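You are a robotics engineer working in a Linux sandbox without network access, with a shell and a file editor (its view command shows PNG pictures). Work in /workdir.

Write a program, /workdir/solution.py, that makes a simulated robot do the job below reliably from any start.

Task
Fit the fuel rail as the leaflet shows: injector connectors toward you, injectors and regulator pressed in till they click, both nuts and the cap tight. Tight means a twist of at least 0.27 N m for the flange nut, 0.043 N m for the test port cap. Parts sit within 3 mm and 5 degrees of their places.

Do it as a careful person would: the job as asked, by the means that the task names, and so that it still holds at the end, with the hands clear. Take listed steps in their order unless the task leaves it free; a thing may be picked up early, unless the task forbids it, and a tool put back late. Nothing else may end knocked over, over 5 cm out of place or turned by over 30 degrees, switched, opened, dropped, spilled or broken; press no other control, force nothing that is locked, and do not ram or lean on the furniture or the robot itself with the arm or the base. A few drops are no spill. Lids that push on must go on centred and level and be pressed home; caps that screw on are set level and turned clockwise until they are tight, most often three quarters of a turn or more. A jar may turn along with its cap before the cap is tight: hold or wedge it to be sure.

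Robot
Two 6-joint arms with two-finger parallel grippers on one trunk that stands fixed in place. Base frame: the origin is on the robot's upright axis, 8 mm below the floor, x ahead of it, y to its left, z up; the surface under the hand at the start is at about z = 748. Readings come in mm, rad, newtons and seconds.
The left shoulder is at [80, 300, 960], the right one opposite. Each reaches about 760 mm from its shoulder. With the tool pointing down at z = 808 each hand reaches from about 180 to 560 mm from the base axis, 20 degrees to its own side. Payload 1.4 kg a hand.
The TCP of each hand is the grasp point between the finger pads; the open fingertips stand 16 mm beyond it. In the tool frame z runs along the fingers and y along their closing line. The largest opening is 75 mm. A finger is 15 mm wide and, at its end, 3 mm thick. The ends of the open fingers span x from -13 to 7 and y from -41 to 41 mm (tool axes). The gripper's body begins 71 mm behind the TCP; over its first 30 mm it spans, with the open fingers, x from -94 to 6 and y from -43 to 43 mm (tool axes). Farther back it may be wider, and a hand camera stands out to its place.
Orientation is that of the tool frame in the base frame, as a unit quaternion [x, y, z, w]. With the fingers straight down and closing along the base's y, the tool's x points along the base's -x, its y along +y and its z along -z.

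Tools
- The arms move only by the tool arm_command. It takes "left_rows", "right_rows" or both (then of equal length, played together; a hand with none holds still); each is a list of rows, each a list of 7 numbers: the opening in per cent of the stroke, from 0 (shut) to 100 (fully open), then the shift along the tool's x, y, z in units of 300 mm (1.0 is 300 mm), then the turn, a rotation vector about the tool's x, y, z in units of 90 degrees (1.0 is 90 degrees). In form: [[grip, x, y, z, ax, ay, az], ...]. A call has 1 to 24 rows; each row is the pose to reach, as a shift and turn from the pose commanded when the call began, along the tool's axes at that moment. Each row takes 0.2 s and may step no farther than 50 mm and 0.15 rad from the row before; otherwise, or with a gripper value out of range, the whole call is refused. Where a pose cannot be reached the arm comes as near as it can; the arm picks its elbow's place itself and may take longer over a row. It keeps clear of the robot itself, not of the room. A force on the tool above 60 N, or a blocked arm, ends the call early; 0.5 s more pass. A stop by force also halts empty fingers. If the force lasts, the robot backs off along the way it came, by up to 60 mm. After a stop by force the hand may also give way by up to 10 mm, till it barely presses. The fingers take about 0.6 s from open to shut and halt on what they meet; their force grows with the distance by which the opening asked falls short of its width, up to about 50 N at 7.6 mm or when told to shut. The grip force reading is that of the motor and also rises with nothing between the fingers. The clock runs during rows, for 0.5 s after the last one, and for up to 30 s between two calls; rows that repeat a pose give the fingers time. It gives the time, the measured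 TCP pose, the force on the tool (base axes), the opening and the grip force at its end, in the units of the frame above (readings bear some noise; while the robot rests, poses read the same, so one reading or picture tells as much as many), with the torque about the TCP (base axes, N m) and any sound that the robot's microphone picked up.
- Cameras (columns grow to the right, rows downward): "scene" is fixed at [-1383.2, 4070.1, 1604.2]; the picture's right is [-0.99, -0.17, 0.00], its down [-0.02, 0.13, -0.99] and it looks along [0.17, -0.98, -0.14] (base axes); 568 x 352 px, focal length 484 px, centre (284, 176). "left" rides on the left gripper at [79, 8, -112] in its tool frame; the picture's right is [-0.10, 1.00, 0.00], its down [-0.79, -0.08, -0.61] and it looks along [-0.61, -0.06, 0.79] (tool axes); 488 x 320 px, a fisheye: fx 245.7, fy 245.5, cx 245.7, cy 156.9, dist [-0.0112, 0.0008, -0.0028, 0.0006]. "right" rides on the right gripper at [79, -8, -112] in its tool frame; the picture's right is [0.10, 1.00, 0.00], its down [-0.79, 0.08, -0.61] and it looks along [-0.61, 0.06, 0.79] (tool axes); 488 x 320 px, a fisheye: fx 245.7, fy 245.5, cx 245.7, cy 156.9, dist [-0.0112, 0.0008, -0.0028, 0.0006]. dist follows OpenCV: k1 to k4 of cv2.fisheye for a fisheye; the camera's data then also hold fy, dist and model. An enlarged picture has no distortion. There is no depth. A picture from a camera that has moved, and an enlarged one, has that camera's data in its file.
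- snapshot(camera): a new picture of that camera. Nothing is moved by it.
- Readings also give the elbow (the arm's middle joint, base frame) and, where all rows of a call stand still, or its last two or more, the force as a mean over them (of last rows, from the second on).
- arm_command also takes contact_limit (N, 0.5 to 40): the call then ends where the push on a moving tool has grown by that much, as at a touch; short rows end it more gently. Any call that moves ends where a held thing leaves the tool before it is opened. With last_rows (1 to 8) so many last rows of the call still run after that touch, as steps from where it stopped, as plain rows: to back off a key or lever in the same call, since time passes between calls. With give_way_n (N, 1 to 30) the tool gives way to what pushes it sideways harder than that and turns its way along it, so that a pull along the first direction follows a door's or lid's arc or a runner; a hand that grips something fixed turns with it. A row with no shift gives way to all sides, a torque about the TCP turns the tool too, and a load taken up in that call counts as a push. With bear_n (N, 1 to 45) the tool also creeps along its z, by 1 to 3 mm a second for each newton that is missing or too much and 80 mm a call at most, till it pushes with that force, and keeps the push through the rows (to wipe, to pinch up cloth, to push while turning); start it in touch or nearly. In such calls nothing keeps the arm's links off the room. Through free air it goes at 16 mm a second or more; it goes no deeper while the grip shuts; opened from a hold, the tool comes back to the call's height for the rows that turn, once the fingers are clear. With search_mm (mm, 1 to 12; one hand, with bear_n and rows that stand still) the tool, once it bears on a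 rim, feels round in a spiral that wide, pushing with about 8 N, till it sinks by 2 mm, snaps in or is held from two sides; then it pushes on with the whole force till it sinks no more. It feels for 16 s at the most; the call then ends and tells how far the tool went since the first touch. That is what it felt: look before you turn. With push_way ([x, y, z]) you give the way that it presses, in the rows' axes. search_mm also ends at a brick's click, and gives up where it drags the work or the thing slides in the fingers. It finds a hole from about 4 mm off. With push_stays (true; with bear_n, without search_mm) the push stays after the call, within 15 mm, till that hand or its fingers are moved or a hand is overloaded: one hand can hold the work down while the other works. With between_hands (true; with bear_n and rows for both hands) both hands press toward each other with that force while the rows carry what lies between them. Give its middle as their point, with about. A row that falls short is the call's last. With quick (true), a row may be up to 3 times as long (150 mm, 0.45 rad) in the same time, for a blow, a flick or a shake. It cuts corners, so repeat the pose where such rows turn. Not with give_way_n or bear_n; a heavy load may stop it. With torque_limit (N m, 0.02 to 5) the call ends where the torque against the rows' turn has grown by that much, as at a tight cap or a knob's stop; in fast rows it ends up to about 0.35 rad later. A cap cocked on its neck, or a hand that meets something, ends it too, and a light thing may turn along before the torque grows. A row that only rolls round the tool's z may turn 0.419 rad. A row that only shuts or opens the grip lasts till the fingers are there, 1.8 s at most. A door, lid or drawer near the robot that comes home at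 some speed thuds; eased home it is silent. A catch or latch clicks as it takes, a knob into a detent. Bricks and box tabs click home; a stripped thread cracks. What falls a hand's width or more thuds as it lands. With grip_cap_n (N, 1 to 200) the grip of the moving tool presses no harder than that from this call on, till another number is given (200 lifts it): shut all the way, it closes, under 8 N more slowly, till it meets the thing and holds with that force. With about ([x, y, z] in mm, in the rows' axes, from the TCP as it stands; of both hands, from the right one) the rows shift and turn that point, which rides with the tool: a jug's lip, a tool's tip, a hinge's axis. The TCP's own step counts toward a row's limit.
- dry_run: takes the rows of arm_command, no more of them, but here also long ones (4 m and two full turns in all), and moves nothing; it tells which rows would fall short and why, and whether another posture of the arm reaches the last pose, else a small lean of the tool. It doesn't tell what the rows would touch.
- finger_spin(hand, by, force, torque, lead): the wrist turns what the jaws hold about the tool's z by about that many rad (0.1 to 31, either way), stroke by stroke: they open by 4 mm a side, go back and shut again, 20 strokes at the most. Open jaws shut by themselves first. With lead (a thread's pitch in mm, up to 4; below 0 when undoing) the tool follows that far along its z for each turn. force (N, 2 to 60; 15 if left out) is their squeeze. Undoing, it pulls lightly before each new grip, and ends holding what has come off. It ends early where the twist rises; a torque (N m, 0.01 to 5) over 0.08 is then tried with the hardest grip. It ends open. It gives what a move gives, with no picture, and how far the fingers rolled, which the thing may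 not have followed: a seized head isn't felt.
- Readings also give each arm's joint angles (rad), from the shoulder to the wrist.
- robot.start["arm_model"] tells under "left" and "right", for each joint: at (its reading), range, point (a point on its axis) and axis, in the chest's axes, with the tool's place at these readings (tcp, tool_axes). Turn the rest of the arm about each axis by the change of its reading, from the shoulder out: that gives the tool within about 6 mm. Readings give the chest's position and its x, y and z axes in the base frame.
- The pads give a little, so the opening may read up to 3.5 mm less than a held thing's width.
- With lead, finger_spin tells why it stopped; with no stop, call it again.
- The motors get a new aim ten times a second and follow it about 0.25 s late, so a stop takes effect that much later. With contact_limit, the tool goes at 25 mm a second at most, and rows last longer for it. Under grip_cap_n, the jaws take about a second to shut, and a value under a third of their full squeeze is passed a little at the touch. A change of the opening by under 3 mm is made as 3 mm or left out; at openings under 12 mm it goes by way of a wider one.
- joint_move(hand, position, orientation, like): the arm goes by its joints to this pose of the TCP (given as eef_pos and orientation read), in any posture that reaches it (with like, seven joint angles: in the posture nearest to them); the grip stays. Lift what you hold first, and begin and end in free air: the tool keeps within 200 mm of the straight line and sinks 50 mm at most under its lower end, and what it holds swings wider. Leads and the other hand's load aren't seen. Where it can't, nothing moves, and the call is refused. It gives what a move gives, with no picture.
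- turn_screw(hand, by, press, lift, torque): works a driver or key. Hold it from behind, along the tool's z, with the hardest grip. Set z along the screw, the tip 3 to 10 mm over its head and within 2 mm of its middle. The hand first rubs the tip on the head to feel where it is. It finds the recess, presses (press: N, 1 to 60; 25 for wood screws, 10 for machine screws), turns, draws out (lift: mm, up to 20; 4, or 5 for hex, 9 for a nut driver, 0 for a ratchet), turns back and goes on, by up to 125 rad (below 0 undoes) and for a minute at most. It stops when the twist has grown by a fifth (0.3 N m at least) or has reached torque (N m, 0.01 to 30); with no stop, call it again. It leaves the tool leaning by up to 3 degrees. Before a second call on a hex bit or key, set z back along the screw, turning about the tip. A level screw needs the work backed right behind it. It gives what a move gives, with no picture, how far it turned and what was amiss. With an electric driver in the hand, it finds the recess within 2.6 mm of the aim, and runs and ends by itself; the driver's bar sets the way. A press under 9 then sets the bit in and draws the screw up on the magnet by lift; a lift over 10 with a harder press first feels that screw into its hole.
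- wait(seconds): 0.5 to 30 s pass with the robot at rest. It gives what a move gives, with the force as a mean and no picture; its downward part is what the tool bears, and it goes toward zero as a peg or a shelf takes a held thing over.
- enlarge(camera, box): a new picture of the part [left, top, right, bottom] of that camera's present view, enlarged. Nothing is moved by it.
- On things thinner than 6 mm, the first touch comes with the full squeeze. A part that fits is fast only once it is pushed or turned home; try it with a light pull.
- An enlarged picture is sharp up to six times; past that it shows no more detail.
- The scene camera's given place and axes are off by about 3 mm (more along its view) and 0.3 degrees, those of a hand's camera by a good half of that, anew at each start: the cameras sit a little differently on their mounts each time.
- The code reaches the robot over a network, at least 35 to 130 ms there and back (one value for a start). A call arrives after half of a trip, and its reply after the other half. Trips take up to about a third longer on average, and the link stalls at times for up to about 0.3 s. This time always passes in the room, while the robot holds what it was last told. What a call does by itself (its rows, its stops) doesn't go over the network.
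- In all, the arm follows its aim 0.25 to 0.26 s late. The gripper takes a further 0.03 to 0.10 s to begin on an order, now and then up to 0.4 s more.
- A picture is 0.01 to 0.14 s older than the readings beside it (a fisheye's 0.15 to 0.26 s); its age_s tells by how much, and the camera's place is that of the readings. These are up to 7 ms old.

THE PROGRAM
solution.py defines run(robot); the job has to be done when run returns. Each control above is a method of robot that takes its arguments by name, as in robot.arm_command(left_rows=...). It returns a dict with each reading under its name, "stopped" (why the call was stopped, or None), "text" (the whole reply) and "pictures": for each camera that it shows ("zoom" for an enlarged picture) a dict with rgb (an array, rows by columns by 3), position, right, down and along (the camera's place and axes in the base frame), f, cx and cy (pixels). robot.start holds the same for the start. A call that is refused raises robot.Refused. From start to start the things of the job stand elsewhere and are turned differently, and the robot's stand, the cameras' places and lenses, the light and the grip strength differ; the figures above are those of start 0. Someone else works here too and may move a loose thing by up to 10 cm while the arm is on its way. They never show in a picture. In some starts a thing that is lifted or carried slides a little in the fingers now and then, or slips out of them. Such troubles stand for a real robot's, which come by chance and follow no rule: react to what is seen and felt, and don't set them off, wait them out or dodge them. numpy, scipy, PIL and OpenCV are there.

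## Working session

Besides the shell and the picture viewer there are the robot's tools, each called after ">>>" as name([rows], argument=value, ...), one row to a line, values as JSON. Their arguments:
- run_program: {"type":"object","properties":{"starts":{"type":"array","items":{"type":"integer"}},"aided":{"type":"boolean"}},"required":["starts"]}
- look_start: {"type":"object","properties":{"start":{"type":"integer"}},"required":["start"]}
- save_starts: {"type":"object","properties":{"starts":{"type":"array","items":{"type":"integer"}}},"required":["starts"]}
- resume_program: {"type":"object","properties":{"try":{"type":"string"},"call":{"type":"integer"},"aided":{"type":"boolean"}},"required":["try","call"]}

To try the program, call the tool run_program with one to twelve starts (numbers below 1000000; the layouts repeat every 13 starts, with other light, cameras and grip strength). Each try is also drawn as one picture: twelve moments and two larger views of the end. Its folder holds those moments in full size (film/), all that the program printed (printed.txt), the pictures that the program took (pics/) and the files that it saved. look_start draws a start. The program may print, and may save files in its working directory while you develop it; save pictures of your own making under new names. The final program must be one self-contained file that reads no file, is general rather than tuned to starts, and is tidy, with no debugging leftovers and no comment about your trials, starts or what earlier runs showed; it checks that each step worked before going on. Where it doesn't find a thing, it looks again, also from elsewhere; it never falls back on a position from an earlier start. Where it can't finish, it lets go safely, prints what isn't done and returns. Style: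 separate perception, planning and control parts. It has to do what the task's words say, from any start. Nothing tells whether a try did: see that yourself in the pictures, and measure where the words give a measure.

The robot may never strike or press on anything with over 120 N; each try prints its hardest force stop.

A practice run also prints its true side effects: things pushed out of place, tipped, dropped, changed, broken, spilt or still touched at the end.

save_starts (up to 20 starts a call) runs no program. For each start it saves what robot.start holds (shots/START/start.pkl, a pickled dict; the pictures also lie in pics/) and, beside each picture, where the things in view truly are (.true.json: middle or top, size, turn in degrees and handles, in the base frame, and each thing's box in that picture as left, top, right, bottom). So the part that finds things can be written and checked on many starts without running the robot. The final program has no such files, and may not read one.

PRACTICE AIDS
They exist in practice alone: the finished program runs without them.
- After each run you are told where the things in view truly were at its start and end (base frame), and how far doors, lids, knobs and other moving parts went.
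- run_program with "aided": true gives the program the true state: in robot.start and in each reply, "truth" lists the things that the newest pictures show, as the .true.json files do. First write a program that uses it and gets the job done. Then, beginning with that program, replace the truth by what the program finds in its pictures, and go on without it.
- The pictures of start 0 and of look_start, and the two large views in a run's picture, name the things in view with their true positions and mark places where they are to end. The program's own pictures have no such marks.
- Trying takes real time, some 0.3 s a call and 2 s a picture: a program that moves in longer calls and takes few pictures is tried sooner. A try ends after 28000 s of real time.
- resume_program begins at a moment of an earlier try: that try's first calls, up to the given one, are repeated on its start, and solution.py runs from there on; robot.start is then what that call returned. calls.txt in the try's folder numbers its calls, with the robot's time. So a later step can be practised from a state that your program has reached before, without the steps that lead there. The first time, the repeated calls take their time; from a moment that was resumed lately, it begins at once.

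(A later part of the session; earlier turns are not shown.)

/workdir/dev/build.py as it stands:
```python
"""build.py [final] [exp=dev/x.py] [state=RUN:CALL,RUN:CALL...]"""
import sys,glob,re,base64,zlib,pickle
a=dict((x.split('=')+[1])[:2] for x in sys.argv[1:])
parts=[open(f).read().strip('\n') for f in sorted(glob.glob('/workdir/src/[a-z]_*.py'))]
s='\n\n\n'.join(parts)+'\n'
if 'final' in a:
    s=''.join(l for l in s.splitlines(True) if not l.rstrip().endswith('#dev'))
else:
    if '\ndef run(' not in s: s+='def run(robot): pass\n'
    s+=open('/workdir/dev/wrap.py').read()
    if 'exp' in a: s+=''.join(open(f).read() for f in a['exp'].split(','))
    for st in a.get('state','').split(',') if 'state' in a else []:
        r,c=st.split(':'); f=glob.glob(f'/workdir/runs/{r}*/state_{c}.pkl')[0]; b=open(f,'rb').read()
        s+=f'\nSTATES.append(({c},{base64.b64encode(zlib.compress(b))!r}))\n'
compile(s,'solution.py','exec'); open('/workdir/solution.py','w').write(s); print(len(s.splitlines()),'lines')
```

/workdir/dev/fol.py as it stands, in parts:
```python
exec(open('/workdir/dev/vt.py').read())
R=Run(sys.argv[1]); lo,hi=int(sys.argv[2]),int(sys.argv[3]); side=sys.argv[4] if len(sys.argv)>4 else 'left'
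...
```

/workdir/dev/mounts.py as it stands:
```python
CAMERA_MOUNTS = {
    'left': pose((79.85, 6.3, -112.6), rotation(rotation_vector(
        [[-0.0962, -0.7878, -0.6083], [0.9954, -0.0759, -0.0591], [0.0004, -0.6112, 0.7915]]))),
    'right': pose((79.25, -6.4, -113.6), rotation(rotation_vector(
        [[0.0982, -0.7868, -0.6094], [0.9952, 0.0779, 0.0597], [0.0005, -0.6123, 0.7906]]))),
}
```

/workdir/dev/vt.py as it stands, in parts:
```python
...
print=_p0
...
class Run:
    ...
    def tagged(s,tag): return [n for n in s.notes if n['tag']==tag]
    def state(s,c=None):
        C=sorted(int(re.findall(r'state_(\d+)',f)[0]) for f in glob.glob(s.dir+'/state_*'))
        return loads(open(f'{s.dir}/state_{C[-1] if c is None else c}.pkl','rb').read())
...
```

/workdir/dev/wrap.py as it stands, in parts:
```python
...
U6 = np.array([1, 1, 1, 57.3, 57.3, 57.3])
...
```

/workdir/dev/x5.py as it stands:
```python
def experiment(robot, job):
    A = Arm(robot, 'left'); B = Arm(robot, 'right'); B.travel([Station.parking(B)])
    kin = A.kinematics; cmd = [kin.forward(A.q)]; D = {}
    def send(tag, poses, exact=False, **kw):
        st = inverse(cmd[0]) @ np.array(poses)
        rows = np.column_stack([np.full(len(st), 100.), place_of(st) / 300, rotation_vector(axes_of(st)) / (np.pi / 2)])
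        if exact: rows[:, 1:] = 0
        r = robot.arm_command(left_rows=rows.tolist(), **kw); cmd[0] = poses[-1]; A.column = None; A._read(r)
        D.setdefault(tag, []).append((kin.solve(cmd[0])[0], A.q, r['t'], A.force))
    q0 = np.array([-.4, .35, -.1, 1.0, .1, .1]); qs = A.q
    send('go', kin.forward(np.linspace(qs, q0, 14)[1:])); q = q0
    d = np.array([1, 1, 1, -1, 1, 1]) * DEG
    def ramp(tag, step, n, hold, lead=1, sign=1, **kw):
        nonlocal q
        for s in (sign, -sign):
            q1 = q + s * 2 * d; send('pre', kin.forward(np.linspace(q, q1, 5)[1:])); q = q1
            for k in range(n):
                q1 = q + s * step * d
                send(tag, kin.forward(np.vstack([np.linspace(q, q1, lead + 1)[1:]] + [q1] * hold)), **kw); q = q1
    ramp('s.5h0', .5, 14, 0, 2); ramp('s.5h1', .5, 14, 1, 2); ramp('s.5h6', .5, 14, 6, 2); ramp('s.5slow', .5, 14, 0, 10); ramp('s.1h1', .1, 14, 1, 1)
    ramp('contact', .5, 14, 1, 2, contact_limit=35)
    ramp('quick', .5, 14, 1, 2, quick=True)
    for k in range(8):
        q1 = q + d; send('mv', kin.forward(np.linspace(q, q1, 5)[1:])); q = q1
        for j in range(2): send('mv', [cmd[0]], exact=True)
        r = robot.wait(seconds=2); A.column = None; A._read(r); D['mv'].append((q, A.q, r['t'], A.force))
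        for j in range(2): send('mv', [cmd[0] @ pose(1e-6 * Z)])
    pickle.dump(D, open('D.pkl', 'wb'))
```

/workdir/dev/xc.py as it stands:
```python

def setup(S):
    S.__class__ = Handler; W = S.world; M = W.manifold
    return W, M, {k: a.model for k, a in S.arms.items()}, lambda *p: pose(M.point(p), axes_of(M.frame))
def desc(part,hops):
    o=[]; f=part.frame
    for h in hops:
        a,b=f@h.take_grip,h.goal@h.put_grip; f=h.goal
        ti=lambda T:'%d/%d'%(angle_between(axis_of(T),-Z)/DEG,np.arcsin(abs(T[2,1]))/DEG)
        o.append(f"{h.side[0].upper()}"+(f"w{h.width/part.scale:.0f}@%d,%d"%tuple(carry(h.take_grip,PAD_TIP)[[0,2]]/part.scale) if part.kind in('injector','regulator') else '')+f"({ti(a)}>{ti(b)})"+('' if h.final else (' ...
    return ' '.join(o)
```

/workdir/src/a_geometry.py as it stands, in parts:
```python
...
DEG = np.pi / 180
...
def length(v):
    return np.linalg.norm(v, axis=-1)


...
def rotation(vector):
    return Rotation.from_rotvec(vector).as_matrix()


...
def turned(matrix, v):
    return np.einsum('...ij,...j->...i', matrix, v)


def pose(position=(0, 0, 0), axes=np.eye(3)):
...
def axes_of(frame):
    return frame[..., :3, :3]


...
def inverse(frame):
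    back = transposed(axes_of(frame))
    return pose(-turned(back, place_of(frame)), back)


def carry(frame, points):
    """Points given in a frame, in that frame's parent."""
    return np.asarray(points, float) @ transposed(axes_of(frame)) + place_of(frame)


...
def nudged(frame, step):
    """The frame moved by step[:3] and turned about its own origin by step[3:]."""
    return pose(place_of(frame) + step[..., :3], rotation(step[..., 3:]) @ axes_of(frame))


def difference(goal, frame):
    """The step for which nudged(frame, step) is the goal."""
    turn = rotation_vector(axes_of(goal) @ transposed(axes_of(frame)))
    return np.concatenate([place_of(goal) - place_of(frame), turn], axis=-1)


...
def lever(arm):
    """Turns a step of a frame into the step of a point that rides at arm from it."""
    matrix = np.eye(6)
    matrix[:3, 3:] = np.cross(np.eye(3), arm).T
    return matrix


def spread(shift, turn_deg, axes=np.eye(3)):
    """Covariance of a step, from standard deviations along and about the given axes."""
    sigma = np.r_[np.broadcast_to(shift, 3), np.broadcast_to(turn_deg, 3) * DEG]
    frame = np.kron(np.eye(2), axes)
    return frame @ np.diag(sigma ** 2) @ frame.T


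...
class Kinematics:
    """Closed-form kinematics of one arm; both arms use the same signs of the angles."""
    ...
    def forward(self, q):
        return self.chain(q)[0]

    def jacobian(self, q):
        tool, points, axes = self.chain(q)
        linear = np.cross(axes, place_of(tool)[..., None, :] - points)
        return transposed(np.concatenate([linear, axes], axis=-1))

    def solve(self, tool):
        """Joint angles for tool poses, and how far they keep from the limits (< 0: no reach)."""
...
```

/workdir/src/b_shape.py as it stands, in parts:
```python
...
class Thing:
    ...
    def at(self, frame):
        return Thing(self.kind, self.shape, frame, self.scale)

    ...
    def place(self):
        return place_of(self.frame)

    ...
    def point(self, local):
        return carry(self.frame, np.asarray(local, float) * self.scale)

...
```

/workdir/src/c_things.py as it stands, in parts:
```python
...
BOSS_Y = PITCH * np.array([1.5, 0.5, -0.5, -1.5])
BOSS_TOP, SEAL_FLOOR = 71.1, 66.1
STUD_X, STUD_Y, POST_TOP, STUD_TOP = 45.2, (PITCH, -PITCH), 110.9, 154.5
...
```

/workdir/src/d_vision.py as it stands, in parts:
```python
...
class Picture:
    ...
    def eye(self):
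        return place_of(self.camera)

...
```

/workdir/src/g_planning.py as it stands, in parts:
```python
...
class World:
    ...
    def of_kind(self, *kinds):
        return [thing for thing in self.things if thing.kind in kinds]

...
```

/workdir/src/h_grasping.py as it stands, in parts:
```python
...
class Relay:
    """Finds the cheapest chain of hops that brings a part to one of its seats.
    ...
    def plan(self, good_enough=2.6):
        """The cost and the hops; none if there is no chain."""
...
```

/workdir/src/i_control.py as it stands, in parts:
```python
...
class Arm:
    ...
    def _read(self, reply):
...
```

```bash
cd /workdir && cat > /tmp/t.py <<'E'
exec(open('/workdir/dev/vt.py').read())
D=pickle.load(open(glob.glob('runs/028*/D.pkl')[0],'rb')); kin=Kinematics('left')
for k in ('s.5h1','s.1h1','s.5h6'):
    v=D[k]; c,q=np.array([x[0] for x in v]),np.array([x[1] for x in v]); print(k)
    for i in range(28 if k!='s.5h6' else 14):
        print(re.sub(' +',' ',str((c[i]-q[i])/DEG)+str(difference(kin.forward(c[i]),kin.forward(q[i]))*U6)+str(v[i][3])))
E
python3 /tmp/t.py
```

```text
s.5h1
[ 0.18 0.47 -0.41 -0.18 0.53 0.33][ 3.26 1.97 -0.7 0.53 -0.29 0. ][-1.2 0. 0.8]
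[-0.04 0.57 -0.45 -0.21 0.75 0.52][ 3.29 1.18 -1.06 0.8 -0.31 -0.35][ 0.2 -0.6 1.6]
[-0.09 0.26 -0.01 -0.51 0.64 0.42][ 2.4 0.75 -1.07 0.62 -0.42 -0.33][-3.3 1.2 0.4]
[-0.22 0.36 0.17 -0.49 0.84 0.12][ 1.28 0.6 -2.51 0.81 -0.21 -0.12][-0.4 -1.5 1.8]
[-0.07 0.27 0.19 -0.72 0.65 0.23][ 2.26 0.88 -2.02 0.58 -0.42 -0.14][-2.8 2. -0.6]
[-0.08 0.47 0.06 -0.58 0.77 0.41][ 2.26 1.36 -2.66 0.81 -0.24 -0.29][ 0.7 -0.6 2. ]
[ 0.16 0.33 -0.01 -0.6 0.46 0.66][ 2.92 2.1 -1.57 0.52 -0.33 -0.37][-5. 0.9 -1.6]
[-0. 0.63 -0.34 -0.22 0.61 0.32][ 2.49 1.26 -2. 0.67 -0.07 -0.18][-1.3 -0.7 1.6]
[ 0.05 0.56 -0.13 -0.6 0.52 0.52][ 3.07 1.33 -2.44 0.56 -0.24 -0.35][0. 0. 2.]
[-0.03 0.18 0.28 -0.57 0.7 0.26][ 1.16 1.7 -1.73 0.69 -0.26 -0.14][-4.9 1.2 0.1]
[ 0.06 0.32 0.08 -0.63 0.42 0.46][ 2.2 1.37 -1.9 0.45 -0.26 -0.31][-4.8 1.3 0.1]
[-0.04 0.22 0.18 -0.5 0.55 0.32][ 1.18 1.25 -1.62 0.56 -0.18 -0.24][-4.4 1.1 0. ]
[ 0.09 0.08 0.35 -0.71 0.81 0.41][ 1.57 2.88 -1.17 0.79 -0.4 -0.16][-5.7 0.5 -0.1]
[ 0.09 0.34 0.25 -0.59 0.53 0.5 ][ 1.05 2.26 -2.66 0.62 -0.02 -0.3 ][-0.7 -0.4 1.8]
[-0. 0.11 -0.45 0.4 -0.38 -0.66][ 0.1 -1.65 0.81 -0.5 0.06 0.55][ 1.5 0.2 -2.7]
[ 0.07 -0.13 -0.05 0.29 -0.55 -0.44][-1.23 -1.08 0.5 -0.6 0.21 0.38][ 1.6 0.8 -1.5]
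[ 0. -0.37 0.15 0.13 -0.28 -0.55][-1.32 -0.83 1.39 -0.43 -0.06 0.46][ 3.5 -0.4 -2.2]
[ 0.12 -0.32 -0.05 0.39 -0.45 -0.55][-1.38 -0.45 1.83 -0.56 0.09 0.54][ 1.3 -0.6 -2.1]
[ 0.05 -0.24 -0.01 0.39 -0.68 -0.47][-1.93 -1.41 0.97 -0.72 0.3 0.33][ 2.2 -0.8 -2.2]
[-0.03 -0.14 -0.12 0.46 -0.27 -0.57][-1.63 -0.88 1.05 -0.34 0.23 0.45][ 2.3 -1.5 -0.6]
[-0.09 -0.55 0.32 0.12 -0.27 -0.79][-2.27 -1.32 1.8 -0.51 -0.07 0.59][ 3.7 -0.7 0.5]
[ 0.08 -0.42 0.07 0.31 -0.56 -0.27][-1.75 -0.69 1.98 -0.6 0.13 0.19][ 0.1 1. -3.3]
[ 0.08 -0.13 -0.22 0.58 -0.58 -0.47][-1.81 -0.9 1.31 -0.59 0.39 0.36][ 0.6 -0.4 -1.7]
[-0.25 -0.26 0.26 0.14 -0.06 -0.71][-2.38 -1.73 0.23 -0.22 0.14 0.4 ][ 0.3 0. -2.9]
[-0.08 -0.24 0.25 0.2 -0.33 -0.45][-2.39 -1.01 0.08 -0.36 0.3 0.26][ 5.1 -1.2 0.8]
[ 0.1 -0.43 0.39 -0. -0.44 -0.49][-1.91 -0.25 0.64 -0.56 0.12 0.44][ 0.3 0.3 -2.3]
[ 0.15 -0.47 0.38 0.09 -0.49 -0.47][-2.17 0.07 0.88 -0.58 0.19 0.44][ 2.4 -0.5 -0.7]
[ 0.02 -0.37 0.27 0.11 -0.36 -0.47][-2.02 -0.52 0.86 -0.47 0.16 0.35][ 1.6 -0.6 -2. ]
s.1h1
[-0.02 0.15 0.58 -0.73 0.54 0.55][ 1. 1.52 -3.11 0.65 -0.18 -0.4 ][-0.2 -0.1 1.3]
[-0.05 0.06 0.58 -0.82 0.66 0.42][ 1.35 1.45 -2.51 0.66 -0.38 -0.28][-4.3 1.3 -1. ]
[-0.09 0.22 0.51 -0.79 0.75 0.36][ 1.46 1.36 -3.13 0.76 -0.3 -0.23][-0.6 -0.3 1.8]
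[ 0.09 -0.03 0.57 -0.8 0.54 0.32][ 1.44 2. -1.92 0.49 -0.41 -0.07][-2.9 2. -0.9]
[ 0.06 0.05 0.59 -0.79 0.62 0.22][ 1.29 2.06 -2.52 0.58 -0.34 0.02][ 0. -0.3 1.5]
[ 0.06 0.17 0.39 -0.7 0.73 0.29][ 1.84 2.2 -2.28 0.7 -0.37 -0.02][0.1 0. 1.4]
[ 0.04 0.07 0.69 -0.81 0.84 0.36][ 1.07 2.72 -3. 0.85 -0.31 -0.08][-1.6 -0.2 0.1]
[ 0.16 0.04 0.78 -0.91 0.44 0.49][ 1.04 2.55 -3.3 0.51 -0.22 -0.19][-2. 0.1 0.2]
[ 0.06 0.14 0.78 -1. 0.52 0.55][ 1.23 1.99 -3.89 0.6 -0.22 -0.33][ 1. -0.1 1.8]
[ 0. 0.24 0.32 -0.86 0.65 0.63][ 2.61 1.53 -2.36 0.67 -0.46 -0.43][ 1.2 -1.5 1.5]
[-0.05 0.36 0.05 -0.57 0.74 0.51][ 2.59 1.38 -1.9 0.76 -0.37 -0.34][-1.4 0.5 0.7]
[ 0. 0.37 0.17 -0.52 0.72 0.32][ 1.86 1.77 -2.58 0.75 -0.2 -0.12][-3.7 1.4 -0.6]
[ 0. 0.24 0.46 -0.61 0.45 0.22][ 0.72 1.3 -3.26 0.51 -0.05 -0.09][-1.6 0.5 1.3]
[-0.08 0.36 0.36 -0.71 0.53 0.11][ 1.38 0.64 -3.47 0.52 -0.16 -0.05][-0.1 0.2 1.8]
[-0.05 -0.17 0.47 -0.19 -0.17 -0.65][-1.66 -0.8 -1.26 -0.32 0.16 0.52][ 1. 0.6 -1.9]
[-0.04 -0.27 0.37 -0.1 -0.28 -0.68][-1.7 -1.05 -0.21 -0.46 0.1 0.52][ 2.2 -0.1 -1.3]
[ 0.1 -0.26 0.46 -0.13 -0.33 -0.46][-1.6 -0.05 -0.68 -0.42 0.18 0.43][ 2.6 -0.4 -0.6]
[ 0.15 -0.36 0.37 -0.08 -0.5 -0.37][-1.42 -0.13 0.35 -0.59 0.11 0.36][ 1.1 0.9 -2.5]
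[-0.01 -0.17 0.25 0.03 -0.15 -0.27][-1.37 -0.23 -0.21 -0.18 0.15 0.2 ][ 1.2 0.4 -1.4]
[-0.01 -0.25 0.36 -0.12 -0.25 -0.27][-1.33 -0.57 -0.21 -0.32 0.08 0.16][ 1.1 0. -2.1]
[-0.06 -0.25 0.59 -0.12 -0.3 -0.39][-2.47 -0.69 -1.41 -0.31 0.32 0.22][-1.3 1.5 -2.6]
[ 0.18 -0.27 0.49 -0.3 -0.43 -0.38][-0.93 0.1 -0.67 -0.53 0.08 0.41][-0.5 0.3 -2.4]
[ 0.1 -0.15 0.37 -0.2 -0.15 -0.19][-0.67 0.43 -0.83 -0.19 0.08 0.23][ 2.2 -0.5 -1.4]
[ 0.05 -0.35 0.66 -0.28 -0.27 -0.16][-1.77 0.14 -0.94 -0.28 0.13 0.12][-1.5 1.1 -2.4]
[ 0. -0.27 0.48 -0.17 -0.25 -0.27][-1.58 -0.34 -0.63 -0.3 0.13 0.18][ 4.1 -1.2 0.3]
[ 0.1 -0.34 0.39 -0.09 -0.37 -0.38][-1.45 -0.09 0.2 -0.47 0.1 0.35][ 2.6 0. -1.4]
[ 0.09 -0.49 0.49 -0.21 -0.48 -0.46][-1.55 -0.55 0.68 -0.65 -0.01 0.37][ 0.7 1. -3.6]
[-0.03 -0.33 0.46 -0.21 -0.16 -0.28][-1.34 -0.39 -0.08 -0.26 -0.01 0.18][ 0.7 0.5 -3. ]
s.5h6
[-0.06 0.28 0.29 -0.69 0.73 0.35][ 2. 1.31 -2.54 0.72 -0.35 -0.19][-0.26 -0.49 1.78]
[-0.04 0.24 0.32 -0.91 0.72 0.62][ 2.8 1.34 -2.32 0.72 -0.53 -0.44][-2.58 0.31 0.57]
[ 0.11 0.24 0.28 -0.79 0.37 0.36][ 2.35 1.36 -2.34 0.35 -0.35 -0.14][-2.62 0.37 0.62]
[-0.03 0.26 0.13 -0.4 0.54 0.52][ 1.36 1.35 -1.83 0.64 -0.13 -0.39][-0.37 -0.37 1.84]
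[ 0.19 0.27 -0.02 -0.31 0.54 0.42][ 1.98 2.62 -1.2 0.6 -0.18 -0.09][-0.3 -0.39 1.68]
[ 0.09 0.34 0.17 -0.53 0.62 0.3 ][ 1.73 2.15 -2.45 0.65 -0.17 -0.05][-0.88 -0.17 1.45]
[ 0.04 0.13 0.37 -0.69 0.51 0.47][ 1.43 1.69 -1.96 0.54 -0.28 -0.29][-2.7 0.33 0.82]
[-0.09 0.17 0.16 -0.6 0.46 0.31][ 1.72 0.45 -1.38 0.44 -0.34 -0.29][-4.37 1.12 -0.13]
[-0.12 -0.01 0.37 -0.31 0.67 0.13][-0.24 1.3 -1. 0.67 -0.12 -0.1 ][-3.33 0.79 0.01]
[-0.12 0.28 0.08 -0.5 0.51 0.26][ 1.59 0.42 -1.63 0.51 -0.24 -0.27][-1.9 0.18 1.2 ]
[-0.1 0.34 0.18 -0.6 0.36 0.34][ 1.27 0.24 -2.61 0.4 -0.11 -0.35][-0.33 -0.33 1.7 ]
[-0.04 0.36 0.37 -0.88 0.64 0.24][ 1.53 1.33 -3.3 0.62 -0.26 -0.15][-0.48 -0.25 1.85]
[ 0.17 0.55 -0.05 -0.71 0.49 0.69][ 3. 2.33 -2.72 0.56 -0.19 -0.4 ][-3.42 0.44 0.49]
[ 0.1 0.59 -0.24 -0.42 0.46 0.34][ 2.52 1.65 -2.27 0.5 -0.1 -0.15][-3.43 0.62 0.57]
```

```bash
cd /workdir && cat > /tmp/t.py <<'E'
exec(open('/workdir/dev/vt.py').read())
D=pickle.load(open(glob.glob('runs/028*/D.pkl')[0],'rb')); kin=Kinematics('left')
K=[k for k in D if k not in('go','pre','mv','s.1h1')]
Rs=[]
for k in K:
    v=D[k]; c,q=np.array([x[0] for x in v]),np.array([x[1] for x in v]); lag=c-q
    a,b=lag[:14],lag[14:]; res=np.vstack([a-a.mean(0),b-b.mean(0)]); Rs.append(turned(kin.jacobian(q),res)*U6)
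Rs=np.array(Rs); print('same-pose repeat: sd of mean/sd',Rs.mean(0).std(0)/Rs.std((0,1)),1/np.sqrt(len(K)))
T=axes_of(kin.forward(c)); Rt=np.concatenate([np.einsum('nji,knj->kni',T,Rs[...,:3]),np.einsum('nji,knj->kni',T,Rs[...,3:])],-1)
for nm,R in(('base',Rs),('tool',Rt)):
    F=R.reshape(-1,6); print(nm,'sd',F.std(0),'kurt',(F**4).mean(0)/F.var(0)**2); print(np.corrcoef(F.T))
    for l in(1,2,3,4): print(' ac',l,(R[:,l:]*R[:,:-l]).mean((0,1))/F.var(0))
E
python3 /tmp/t.py
```

```text
same-pose repeat: sd of mean/sd [0.42 0.48 0.45 0.54 0.39 0.45] 0.4082482904638631
base sd [0.66 0.55 0.69 0.11 0.13 0.12] kurt [3.48 3.56 2.72 2.33 2.54 1.95]
[[ 1.   -0.09 -0.03 -0.12 -0.32  0.02]
 [-0.09  1.    0.02  0.19 -0.02  0.12]
 [-0.03  0.02  1.   -0.2  -0.38 -0.07]
 [-0.12  0.19 -0.2   1.    0.01  0.02]
 [-0.32 -0.02 -0.38  0.01  1.    0.06]
 [ 0.02  0.12 -0.07  0.02  0.06  1.  ]]
 ac 1 [ 0.21  0.29  0.19 -0.07 -0.03 -0.42]
 ac 2 [ 0.15  0.08 -0.12 -0.02 -0.2   0.05]
 ac 3 [ 0.06 -0.11 -0.15 -0.11 -0.15  0.08]
 ac 4 [-0.11 -0.14 -0.12  0.06  0.07 -0.17]
tool sd [0.65 0.56 0.69 0.11 0.13 0.12] kurt [2.77 3.15 2.72 2.75 2.6  2.  ]
[[ 1.   -0.1  -0.04 -0.02  0.4   0.03]
 [-0.1   1.   -0.1  -0.21 -0.22 -0.11]
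 [-0.04 -0.1   1.   -0.03  0.33 -0.  ]
 [-0.02 -0.21 -0.03  1.    0.09  0.01]
 [ 0.4  -0.22  0.33  0.09  1.   -0.07]
 [ 0.03 -0.11 -0.    0.01 -0.07  1.  ]]
 ac 1 [ 0.17  0.23  0.27  0.05 -0.15 -0.4 ]
 ac 2 [ 0.09 -0.02 -0.   -0.15 -0.09  0.05]
 ac 3 [ 0.13 -0.27 -0.1  -0.03 -0.19  0.04]
 ac 4 [-0.06 -0.2  -0.12  0.07  0.03 -0.14]
```

```bash
cd /workdir && python3 - <<'E'
s=open('dev/x5.py').read()
a=s.index("    ramp('s.5h0'"); b=s.index("    pickle.dump")
s=s[:a]+'''    def creep(tag, j, step, n, lead):
        nonlocal q
        for k in range(n):
            q1 = q + step * DEG * np.eye(6)[j]; send(tag, kin.forward(np.vstack([np.linspace(q, q1, lead + 1)[1:], q1]))); q = q1
    creep('j1 .001', 0, .001, 10, 1); creep('j1 .02', 0, .02, 24, 1); creep('j1 .06x8', 0, .06, 16, 8); creep('j3 .06', 2, .06, 26, 1); creep('j6 .12', 5, .12, 20, 1); creep('j6 3', 5, 3, 8, 1)
'''+s[b:]
open('dev/x5.py','w').write(s)
E
python3 dev/build.py exp=dev/x5.py
```

```text
2442 lines
```

>>> run_program(starts=[22])

```text
start 22: the program ran to its end; ended at 130 s after 106 calls; force stops 0; side effects: none; picture: runs/029_start22/film.png
truly, at the start (base frame, mm): injector seal middle [334.0, 389.0, 765.0], turned -104.0 degrees; injector seal middle [389.0, 375.0, 765.0], turned -104.0 degrees; injector seal middle [444.0, 362.0, 765.0], turned -104.0 degrees; injector seal middle [498.0, 348.0, 765.0], turned -104.0 degrees; fuel rail middle [358.0, 47.0, 757.0], turned -83.0 degrees; rail spacer middle [445.0, -245.0, 766.0], turned -84.0 degrees; rail spacer middle [501.0, -240.0, 766.0], turned -84.0 degrees; green injector middle [291.0, 458.0, 744.0], turned -171.0 degrees; green injector middle [606.0, 213.0, 744.0], turned -24.0 degrees; green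 injector middle [481.0, 238.0, 745.0], turned 83.0 degrees; green injector middle [353.0, 498.0, 744.0], turned 121.0 degrees; flange nut middle [451.0, -305.0, 758.0], turned -84.0 degrees; flange nut middle [507.0, -300.0, 758.0], turned -84.0 degrees; pressure regulator middle [569.0, -160.0, 752.0], turned -55.0 degrees; test port cap middle [568.0, -293.0, 761.0], turned -84.0 degrees; nut driver middle [464.0, -421.0, 804.0], turned -109.0 degrees
truly, at the end (base frame, mm): injector seal middle [334.0, 389.0, 765.0], turned -104.0 degrees; injector seal middle [389.0, 375.0, 765.0], turned -104.0 degrees; injector seal middle [444.0, 362.0, 765.0], turned -104.0 degrees; injector seal middle [498.0, 348.0, 765.0], turned -104.0 degrees; fuel rail middle [358.0, 47.0, 757.0], turned -83.0 degrees; rail spacer middle [445.0, -245.0, 766.0], turned -84.0 degrees; rail spacer middle [501.0, -240.0, 766.0], turned -84.0 degrees; green injector middle [291.0, 458.0, 744.0], turned -171.0 degrees; green injector middle [606.0, 213.0, 744.0], turned -24.0 degrees; green injector middle [481.0, 238.0, 745.0], turned 83.0 degrees; green injector middle [353.0, 498.0, 744.0], turned 121.0 degrees; flange nut middle [451.0, -305.0, 758.0], turned -84.0 degrees; flange nut middle [507.0, -300.0, 758.0], turned -84.0 degrees; pressure regulator middle [569.0, -160.0, 752.0], turned -55.0 degrees; test port cap middle [568.0, -293.0, 761.0], turned -84.0 degrees; injector block middle [408.0, 336.0, 748.0], turned -104.0 degrees
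```

```bash
cd /workdir && cat > /tmp/t.py <<'E'
exec(open('/workdir/dev/vt.py').read())
D=pickle.load(open(glob.glob('runs/029*/D.pkl')[0],'rb')); kin=Kinematics('left'); np.set_printoptions(linewidth=250)
for k,v in D.items():
    if k in('go','pre'): continue
    c,q=np.array([x[0] for x in v]),np.array([x[1] for x in v]); print(k,'lag0',(c[0]-q[0])/DEG)
    for j in range(6): print('  ',' '.join('%d'%round(x) for x in (q-q[0])[:,j]/DEG*100))
E
python3 /tmp/t.py
```

```text
j1 .001 lag0 [-0.04 -0.07 -0.03 -0.3   0.46  0.77]
   0 0 0 0 0 0 0 0 0 0
   0 0 0 0 0 0 0 0 0 0
   0 0 0 0 0 0 0 0 0 0
   0 0 0 0 0 0 0 0 0 0
   0 0 0 0 0 0 0 0 0 0
   0 0 0 0 0 0 0 0 0 0
j1 .02 lag0 [-0.08 -0.07 -0.03 -0.3   0.45  0.63]
   0 0 10 1 -1 -1 -1 -1 -1 -1 -1 14 20 20 20 8 8 -1 -1 8 8 8 8 13
   0 0 -2 5 -4 -4 -4 -4 -4 -4 -4 -2 -3 -3 -3 0 0 -1 -1 -3 -3 -6 -6 -1
   0 0 -1 -30 -9 -9 -8 -8 -8 -8 -8 -2 -3 -3 -3 -7 -7 -7 -7 -4 -4 18 18 10
   0 0 1 3 0 0 1 1 1 1 1 0 1 1 1 -2 -2 -2 -2 -1 -1 -3 -3 -1
   0 0 0 1 8 8 8 8 8 8 8 10 0 0 0 9 9 34 34 33 33 29 29 33
   0 0 3 12 11 11 11 11 11 11 11 21 30 30 30 26 26 24 24 23 23 22 22 25
j1 .06x8 lag0 [ 0.32 -0.05  0.14 -0.31  0.11  0.34]
   0 15 20 21 41 46 53 57 50 54 57 68 69 68 94 91
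   0 -7 3 -2 -1 0 -1 -2 18 14 14 12 13 14 -11 -11
   0 30 -11 9 10 0 9 8 -41 -29 -21 -12 -23 -10 28 17
   0 -1 -2 -1 0 -1 -1 -2 -2 -1 -1 -1 -2 1 -19 -18
   0 1 -8 -11 -11 -12 -11 -11 1 2 1 0 0 -1 -2 0
   0 -2 -5 -8 -3 -1 1 -1 -1 -1 0 -1 -4 -1 0 -1
j3 .06 lag0 [ 0.31  0.06  0.03 -0.13  0.11  0.34]
   0 7 7 6 6 6 -3 -14 -14 -9 -9 -12 -12 0 0 -1 -1 -1 -1 7 16 2 9 5 -9 -13
   0 2 2 -8 -8 -8 2 1 1 -1 -1 -11 -11 0 1 2 2 2 2 -9 1 2 -4 -9 -11 -10
   0 1 1 40 40 40 23 23 23 70 70 99 99 91 91 92 92 92 92 131 121 121 128 171 180 181
   0 2 2 -3 -3 -3 -1 -1 -1 -2 -2 -4 -4 -2 0 -1 -1 -1 -1 -3 1 1 0 -2 -4 -4
   0 -1 -1 1 1 1 5 6 6 9 9 8 8 3 2 2 2 2 2 1 0 1 2 -1 1 0
   0 -2 -2 -3 -3 -3 -2 -1 -1 0 0 2 2 1 2 1 1 1 1 -1 2 -3 0 1 0 -5
j6 .12 lag0 [ 0.57  0.17 -0.29 -0.11  0.08  0.48]
   0 11 12 14 28 37 36 25 25 11 6 3 10 10 6 13 13 11 10 10
   0 -2 2 2 4 10 10 35 35 33 32 33 31 31 25 34 34 33 33 33
   0 14 7 6 -20 -15 -15 -61 -61 -63 -63 -63 -54 -54 -25 -36 -36 -52 -52 -52
   0 -1 1 0 0 -1 -1 1 1 2 2 2 -1 -1 -1 1 1 4 3 3
   0 3 3 -1 -1 -1 -1 2 2 2 3 3 3 3 3 2 2 2 -1 -1
   0 4 4 5 22 29 32 41 41 43 50 52 113 113 111 113 113 171 174 174
j6 3 lag0 [ 0.31 -0.14  0.36 -0.12  0.1   0.83]
   0 0 -12 -11 -2 -5 -3 -2
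   0 2 4 4 4 2 2 3
   0 -5 -3 -16 3 -5 -3 -5
   0 0 0 -1 1 1 1 -2
   0 5 2 4 3 3 3 4
   0 281 592 881 1182 1480 1800 2081
```

```bash
cd /workdir && sed -n '3p;14,16p;40p' runs/029*/calls.txt | cut -c1-400; cat > /tmp/t.py <<'E'
exec(open('/workdir/dev/vt.py').read())
R=Run('029'); np.set_printoptions(precision=5)
for e in R.log[12:38]+R.log[79:99]:
    r=e['reply']; print(e['call'],np.array(e['kw']['left_rows'][0][1:]) if e['call'] in(13,36,37,80) else '',r['t'],r['left_eef_pos'],r['left_orientation'],r['left_force'])
E
python3 /tmp/t.py
```

```text
3 6.7 s arm_command
14 17.5 s arm_command
15 18.5 s arm_command
16 19.4 s arm_command
40 48.7 s arm_command
12  15.5 [431.5, 164.0, 963.8] [0.23, 0.96, 0.02, 0.161] [-4.3, 2.0, -0.2]
13 [ 0.00007  0.00046  0.00004 -0.00007  0.00003 -0.00021] 16.5 [431.7, 164.5, 963.8] [0.231, 0.959, 0.021, 0.161] [-4.6, 1.3, -1.0]
14  17.5 [431.7, 164.5, 963.8] [0.231, 0.959, 0.021, 0.161] [-4.0, 2.4, -0.4]
15  18.5 [431.9, 165.2, 964.1] [0.231, 0.959, 0.021, 0.161] [-3.8, 1.7, -1.1]
16  19.4 [432.7, 164.4, 965.2] [0.232, 0.959, 0.021, 0.163] [-5.3, 2.4, -2.3]
17  20.4 [432.2, 164.6, 964.8] [0.232, 0.959, 0.021, 0.162] [0.9, -0.5, 2.5]
18  21.4 [432.2, 164.6, 964.8] [0.232, 0.959, 0.021, 0.162] [1.3, -0.5, 1.1]
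19  22.4 [432.0, 164.6, 964.7] [0.232, 0.959, 0.021, 0.162] [2.7, -1.3, 1.3]
20  23.4 [432.0, 164.6, 964.7] [0.232, 0.959, 0.021, 0.162] [2.7, -2.2, 0.5]
21  24.4 [432.0, 164.6, 964.7] [0.232, 0.959, 0.021, 0.162] [2.4, -0.2, 1.2]
22  25.3 [432.0, 164.6, 964.7] [0.232, 0.959, 0.021, 0.162] [4.0, -0.8, 2.8]
23  26.3 [432.0, 164.6, 964.7] [0.232, 0.959, 0.021, 0.162] [2.2, -0.5, 1.9]
24  27.3 [432.3, 165.8, 964.2] [0.231, 0.959, 0.022, 0.161] [1.5, -0.7, 0.7]
25  28.3 [432.4, 165.9, 964.4] [0.232, 0.959, 0.022, 0.161] [-2.1, 1.0, -0.7]
26  29.2 [432.4, 165.9, 964.4] [0.232, 0.959, 0.022, 0.161] [-0.8, 0.2, -1.4]
27  30.2 [432.4, 165.9, 964.4] [0.232, 0.959, 0.022, 0.161] [-1.3, 0.3, -1.8]
28  31.2 [432.4, 165.1, 964.2] [0.232, 0.959, 0.022, 0.162] [-2.7, 1.4, -2.5]
29  32.2 [432.4, 165.1, 964.2] [0.232, 0.959, 0.022, 0.162] [-3.9, 1.4, -2.7]
30  33.1 [432.5, 165.4, 964.3] [0.233, 0.959, 0.024, 0.163] [-2.3, 2.1, -1.8]
31  34.1 [432.5, 165.4, 964.3] [0.233, 0.959, 0.024, 0.163] [-2.8, 1.0, -1.6]
32  35.1 [432.5, 165.8, 964.5] [0.232, 0.959, 0.024, 0.162] [-1.2, -0.5, -0.1]
33  36.1 [432.5, 165.8, 964.5] [0.232, 0.959, 0.024, 0.162] [-0.4, -0.4, -0.5]
34  37.1 [431.6, 166.1, 963.6] [0.232, 0.959, 0.023, 0.161] [3.1, -1.2, 1.2]
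35  38.0 [431.6, 166.1, 963.6] [0.232, 0.959, 0.023, 0.161] [3.6, -1.6, 2.3]
36 [ 0.00007  0.00046  0.00004 -0.00007  0.00003 -0.00021] 39.0 [432.0, 166.5, 963.5] [0.231, 0.959, 0.024, 0.161] [-3.6, 0.8, -1.7]
37 [ 0.00003  0.00017  0.00001 -0.00003  0.00001 -0.00008] 41.4 [433.0, 166.2, 965.1] [0.232, 0.959, 0.024, 0.163] [-0.3, 0.1, -1.0]
79  103.7 [427.3, 173.2, 956.7] [0.227, 0.962, 0.027, 0.15] [4.3, -2.4, 2.3]
80 [-0.       0.00031 -0.      -0.      -0.       0.00133] 104.6 [427.2, 174.3, 956.2] [0.227, 0.962, 0.028, 0.149] [4.8, -1.9, 1.9]
81  105.6 [427.4, 174.3, 956.2] [0.227, 0.962, 0.028, 0.149] [0.3, 0.0, -1.0]
82  106.6 [427.5, 174.4, 956.3] [0.227, 0.962, 0.028, 0.149] [-1.1, -0.1, -2.5]
83  107.6 [428.9, 174.9, 957.3] [0.226, 0.962, 0.028, 0.151] [-2.5, 1.2, -1.7]
84  108.6 [429.1, 175.7, 957.0] [0.226, 0.962, 0.028, 0.15] [0.1, -0.9, 0.8]
85  109.5 [429.1, 175.7, 957.0] [0.227, 0.962, 0.028, 0.15] [-0.6, -0.7, -1.0]
86  110.5 [430.4, 174.3, 957.4] [0.228, 0.961, 0.028, 0.152] [-3.8, 1.4, -2.0]
87  111.5 [430.4, 174.3, 957.4] [0.228, 0.961, 0.028, 0.152] [-3.4, 1.7, -1.3]
88  112.5 [430.1, 173.3, 957.8] [0.23, 0.961, 0.028, 0.152] [-3.2, 1.5, -1.5]
89  113.5 [430.1, 173.2, 957.9] [0.23, 0.961, 0.028, 0.152] [-3.6, 0.9, -2.0]
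90  114.4 [430.0, 173.0, 957.8] [0.231, 0.961, 0.028, 0.152] [0.4, 0.7, -0.2]
91  115.4 [430.2, 173.9, 957.6] [0.236, 0.959, 0.029, 0.152] [2.5, -1.4, 1.4]
92  116.4 [430.2, 173.9, 957.6] [0.236, 0.959, 0.029, 0.152] [3.1, -1.1, 0.8]
93  117.4 [429.3, 174.2, 956.5] [0.236, 0.96, 0.029, 0.149] [4.4, -2.0, 1.3]
94  118.3 [429.6, 174.4, 956.6] [0.236, 0.96, 0.029, 0.149] [-1.4, 0.5, -2.4]
95  119.3 [429.6, 174.4, 956.6] [0.236, 0.96, 0.029, 0.149] [-0.9, 0.4, -1.4]
96  120.3 [430.0, 174.2, 957.5] [0.24, 0.959, 0.03, 0.15] [-3.9, 1.8, -1.9]
97  121.3 [430.1, 174.2, 957.5] [0.241, 0.958, 0.029, 0.15] [-5.5, 1.2, -1.9]
98  122.2 [430.1, 174.2, 957.5] [0.241, 0.958, 0.029, 0.15] [-3.3, 2.0, -1.8]
```

```bash
cd /workdir && cat > /tmp/t.py <<'E'
exec(open('/workdir/dev/vt.py').read())
R=Run('027'); S=R.state(); M=S.world.manifold
for n in R.tagged('measure'):
    p=n['picture']
    if p.call in(215,220,245,165) and n['fit'].kind=='manifold':
        T=p.hand.frame; print(p.call,[carry(inverse(T),M.point((STUD_X,y,STUD_TOP))) for y in STUD_Y], S.arms['left'].model.solve(T)[0])
print(R.by[215]['reply']['t'] if 't' in R.by[215]['reply'] else R.by[214]['reply']['t'])
E
python3 /tmp/t.py; ls runs/027*/film
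```

```text
165 [array([ 97.38, -85.18, -38.34]), array([ 18.69,  53.49, -45.25])] [-0.74  1.05 -0.71  1.19  0.08  1.84]
215 [array([-48.75, -27.34, -32.09]), array([105.22, -69.33, -31.68])] [-0.41  0.8  -0.32  1.07 -0.02 -1.76]
220 [array([-48.05, -29.46, -48.16]), array([105.96, -71.3 , -48.99])] [-0.41  0.82 -0.29  1.04 -0.03 -1.76]
245 [array([ 39.96, -41.33, -47.22]), array([199.55, -42.66, -47.15])] [-0.26  0.64  0.03  0.88 -0.02 -1.86]
482.5
00_370s.png
01_392s.png
02_392s.png
03_418s.png
04_441s.png
05_441s.png
06_465s.png
07_465s.png
08_490s.png
09_517s.png
10_517s.png
11_541s.png
```

View /workdir/runs/027_start22/film.png

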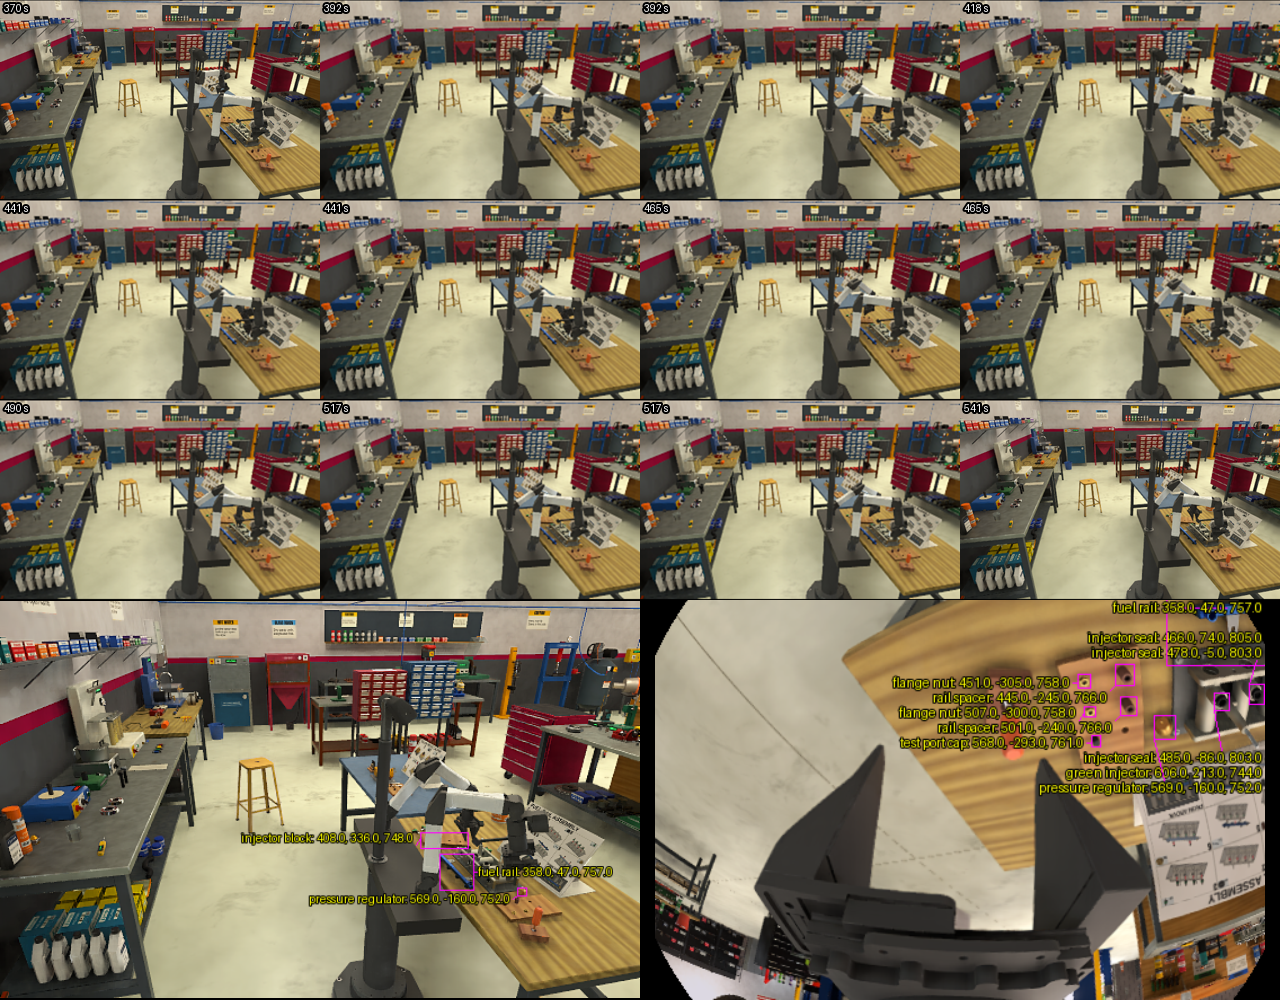

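```bash
cd /workdir && cat > /tmp/t.py <<'E'
exec(open('/workdir/dev/vt.py').read()); exec(open('/workdir/dev/xc.py').read())
R=Run('027'); S=Run('025_start22').state(); W,M,models,at=setup(S)
n=[n for n in R.tagged('measure') if n['picture'].call==212][0]; T=n['picture'].hand.frame
part=sorted(W.of_kind('seal'),key=lambda p:p.place[0])[2]; seat=at(0,BOSS_Y[1],SEAL_FLOOR+1.5)
c,h=Relay(W,models,part,[seat],('left',inverse(n['fit'].frame)@T,20.9)).plan(); print(c,desc(part,h))
c,h=Relay(W,models,part,[seat]).plan(); print(c,desc(part,h)); T=seat@h[0].put_grip; print([carry(inverse(T),M.point((STUD_X,y,STUD_TOP))) for y in STUD_Y])
print(inverse(n['fit'].frame)@n['picture'].hand.frame, h[0].take_grip)
E
python3 /tmp/t.py
```

```text
2.7408080454494224 L(0/0>0/0)up368,168 L(0/0>0/0)
1.6391566431150215 L(0/0>0/0)
[array([ 55.37,  14.38, -56.16]), array([-82.84,  94.17, -56.16])]
[[-1.    0.    0.    0.98]
 [ 0.    1.   -0.    0.73]
 [-0.   -0.   -1.   19.36]
 [ 0.    0.    0.    1.  ]] [[-1.    0.    0.    1.  ]
 [ 0.    1.    0.    0.  ]
 [-0.    0.   -1.   20.04]
 [ 0.    0.    0.    1.  ]]
```

```bash
cd /workdir && cat > dev/kf.py <<'E'
exec(open('/workdir/dev/vt.py').read())
def series(Rs,side):
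    S=Run('025_start22').state(); arm=S.arms[side]; kin=arm.kinematics; arm.column=None; arm._read(Rs[0].log[0]['reply']); cmd=kin.forward(arm.q); out=[]
    for R in Rs:
      for e in R.log:
        if e['name']=='arm_command' and side+'_rows' in e['kw']:
            r=np.array(e['kw'][side+'_rows']); st=pose(r[:,1:4]*300,rotation(r[:,4:]*np.pi/2)); path=kin.solve(np.concatenate([[cmd],cmd@st]))[0]; cmd=cmd@st[-1]
            q0=arm.q; arm.column=None; arm._read(e['reply'])
            if e['reply']['stopped'] or 'reach' in e['reply']['text'] or 'meet' in e['reply']['text'] or (R.dir.find('027')>0 and e['call']>214): return out
            way=np.zeros(6)
            for d in np.diff(path,axis=0): way=np.clip(way+d/(.8*DEG),-1,1)
            rest=len(r)>1 and np.abs(r[-1,1:]-r[-2,1:]).max()<1e-4
            out.append((st[-1],np.where(np.abs(way)>.95,np.sign(way),0)*rest,arm.q))
    return out
if not os.path.exists('/tmp/ser.pkl'):
    D=[series([Run(f'025_start{n}')]+([Run('027')] if n==22 else []),s) for n in range(13,25) for s in('left','right')]; pickle.dump(D,open('/tmp/ser.pkl','wb'))
D=pickle.load(open('/tmp/ser.pkl','rb'))
def filt(d,side,p,show=False):
    kin=Kinematics(side); cmd=kin.forward(d[0][2])@inverse(d[0][0]); w=np.array([.05,.24,.2,.5,.5,.5])*DEG
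    P=np.diag(np.r_[[3]*3,[.7*DEG]*3,np.array([.05,.1,.1,.15,.15,.15])*DEG]**2); res=[]
    for st,way,q in d:
        new=cmd@st; dv=difference(new,cmd); dist=length(dv[:3])+200*length(dv[3:]); F=np.eye(12); F[:6,:6]=lever(dv[:3]); P=F@P@F.T; cmd=new
        P[:6,:6]+=spread(np.hypot(.1,p[0]*dist),np.hypot(.03,p[1]*dist))
        m=way!=0
        if not m.any(): continue
        Ji=np.linalg.inv(kin.jacobian(q)); r=(q+way*w-kin.solve(cmd)[0]); H=np.hstack([Ji,-np.diag(way)])[m]
        Rm=(Ji@spread(p[2],p[3])@Ji.T+np.eye(6)*(p[4]*DEG)**2)[m][:,m]; Sg=H@P@H.T+Rm; K=P@H.T@np.linalg.inv(Sg); x=K@r[m]; P=P-K@H@P
        cmd=nudged(cmd,x[:6]); w=w+x[6:]
        res.append(np.r_[kin.jacobian(q)@r*U6 if m.all() else [np.nan]*6, (r[m]@np.linalg.solve(Sg,r[m])+np.linalg.slogdet(Sg/DEG**2)[1])/m.sum()])
    res=np.array(res)[6:]
    if show: print(side[0],len(res),'w',w/DEG,'rms',np.sqrt(np.nanmean(res[:,:6]**2,0)))
    return res[:,6].mean()
from scipy.optimize import minimize
f=lambda lp:np.mean([filt(d,('left','right')[i%2],np.exp(lp)) for i,d in enumerate(D) if len(d)>20])
r=minimize(f,np.log([.002,.0002,.6,.12,.05]),method='Nelder-Mead',options=dict(maxfev=90)); print(['%.4g'%v for v in np.exp(r.x)],r.fun)
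for i,d in enumerate(D):
    if len(d)>20: filt(d,('left','right')[i%2],np.exp(r.x),True)
E
python3 dev/kf.py
```

```text
['0.0001694', '1.857e-05', '0.4567', '0.1342', '0.05944'] -2.591595460304245
l 46 w [0.05 0.2  0.07 0.48 0.46 0.47] rms [0.62 0.69 0.65 0.14 0.18 0.13]
r 41 w [0.05 0.19 0.09 0.4  0.56 0.59] rms [0.61 0.6  1.   0.21 0.15 0.12]
l 33 w [0.06 0.19 0.06 0.37 0.49 0.6 ] rms [0.94 0.64 1.14 0.21 0.31 0.09]
r 37 w [0.07 0.22 0.06 0.4  0.52 0.5 ] rms [0.74 0.69 0.97 0.18 0.19 0.11]
l 26 w [0.05 0.21 0.06 0.45 0.59 0.47] rms [0.86 0.81 1.32 0.15 0.15 0.16]
r 21 w [0.06 0.21 0.05 0.36 0.53 0.49] rms [0.81 0.55 0.85 0.17 0.19 0.13]
l 50 w [0.07 0.19 0.03 0.33 0.53 0.64] rms [0.92 0.9  1.01 0.18 0.24 0.14]
r 87 w [0.06 0.22 0.07 0.34 0.55 0.46] rms [0.79 0.71 1.13 0.16 0.17 0.14]
l 20 w [0.06 0.24 0.09 0.36 0.5  0.59] rms [0.67 0.49 0.71 0.17 0.14 0.13]
r 17 w [0.04 0.25 0.13 0.36 0.53 0.45] rms [1.01 1.16 0.89 0.31 0.21 0.13]
l 17 w [0.05 0.22 0.1  0.43 0.44 0.58] rms [0.49 0.56 0.88 0.15 0.17 0.1 ]
r 16 w [0.04 0.21 0.07 0.43 0.55 0.51] rms [0.9  0.6  0.75 0.19 0.14 0.13]
l 25 w [0.05 0.22 0.1  0.39 0.45 0.49] rms [0.41 0.53 0.56 0.15 0.15 0.16]
r 14 w [0.04 0.17 0.05 0.38 0.52 0.55] rms [0.76 0.42 1.   0.16 0.27 0.11]
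l 22 w [0.05 0.2  0.09 0.51 0.5  0.61] rms [0.71 0.49 0.77 0.16 0.15 0.08]
r 15 w [0.07 0.21 0.07 0.4  0.58 0.6 ] rms [0.82 0.88 0.72 0.13 0.15 0.09]
l 48 w [0.05 0.22 0.05 0.4  0.43 0.55] rms [0.61 0.61 1.   0.17 0.17 0.13]
r 23 w [0.07 0.18 0.04 0.37 0.43 0.51] rms [0.84 0.59 1.27 0.21 0.24 0.11]
l 54 w [0.06 0.21 0.09 0.45 0.41 0.59] rms [0.83 0.86 1.17 0.21 0.15 0.11]
r 10 w [0.05 0.17 0.07 0.45 0.55 0.53] rms [0.68 0.59 0.92 0.13 0.18 0.09]
l 13 w [0.07 0.16 0.05 0.38 0.52 0.47] rms [0.44 0.74 0.86 0.14 0.2  0.15]
r 26 w [0.02 0.21 0.07 0.43 0.49 0.46] rms [1.   0.52 1.48 0.23 0.17 0.17]
l 22 w [0.07 0.23 0.12 0.31 0.54 0.5 ] rms [0.82 0.65 0.88 0.14 0.21 0.15]
r 12 w [0.05 0.18 0.   0.33 0.51 0.58] rms [0.66 0.92 0.78 0.22 0.2  0.16]
```

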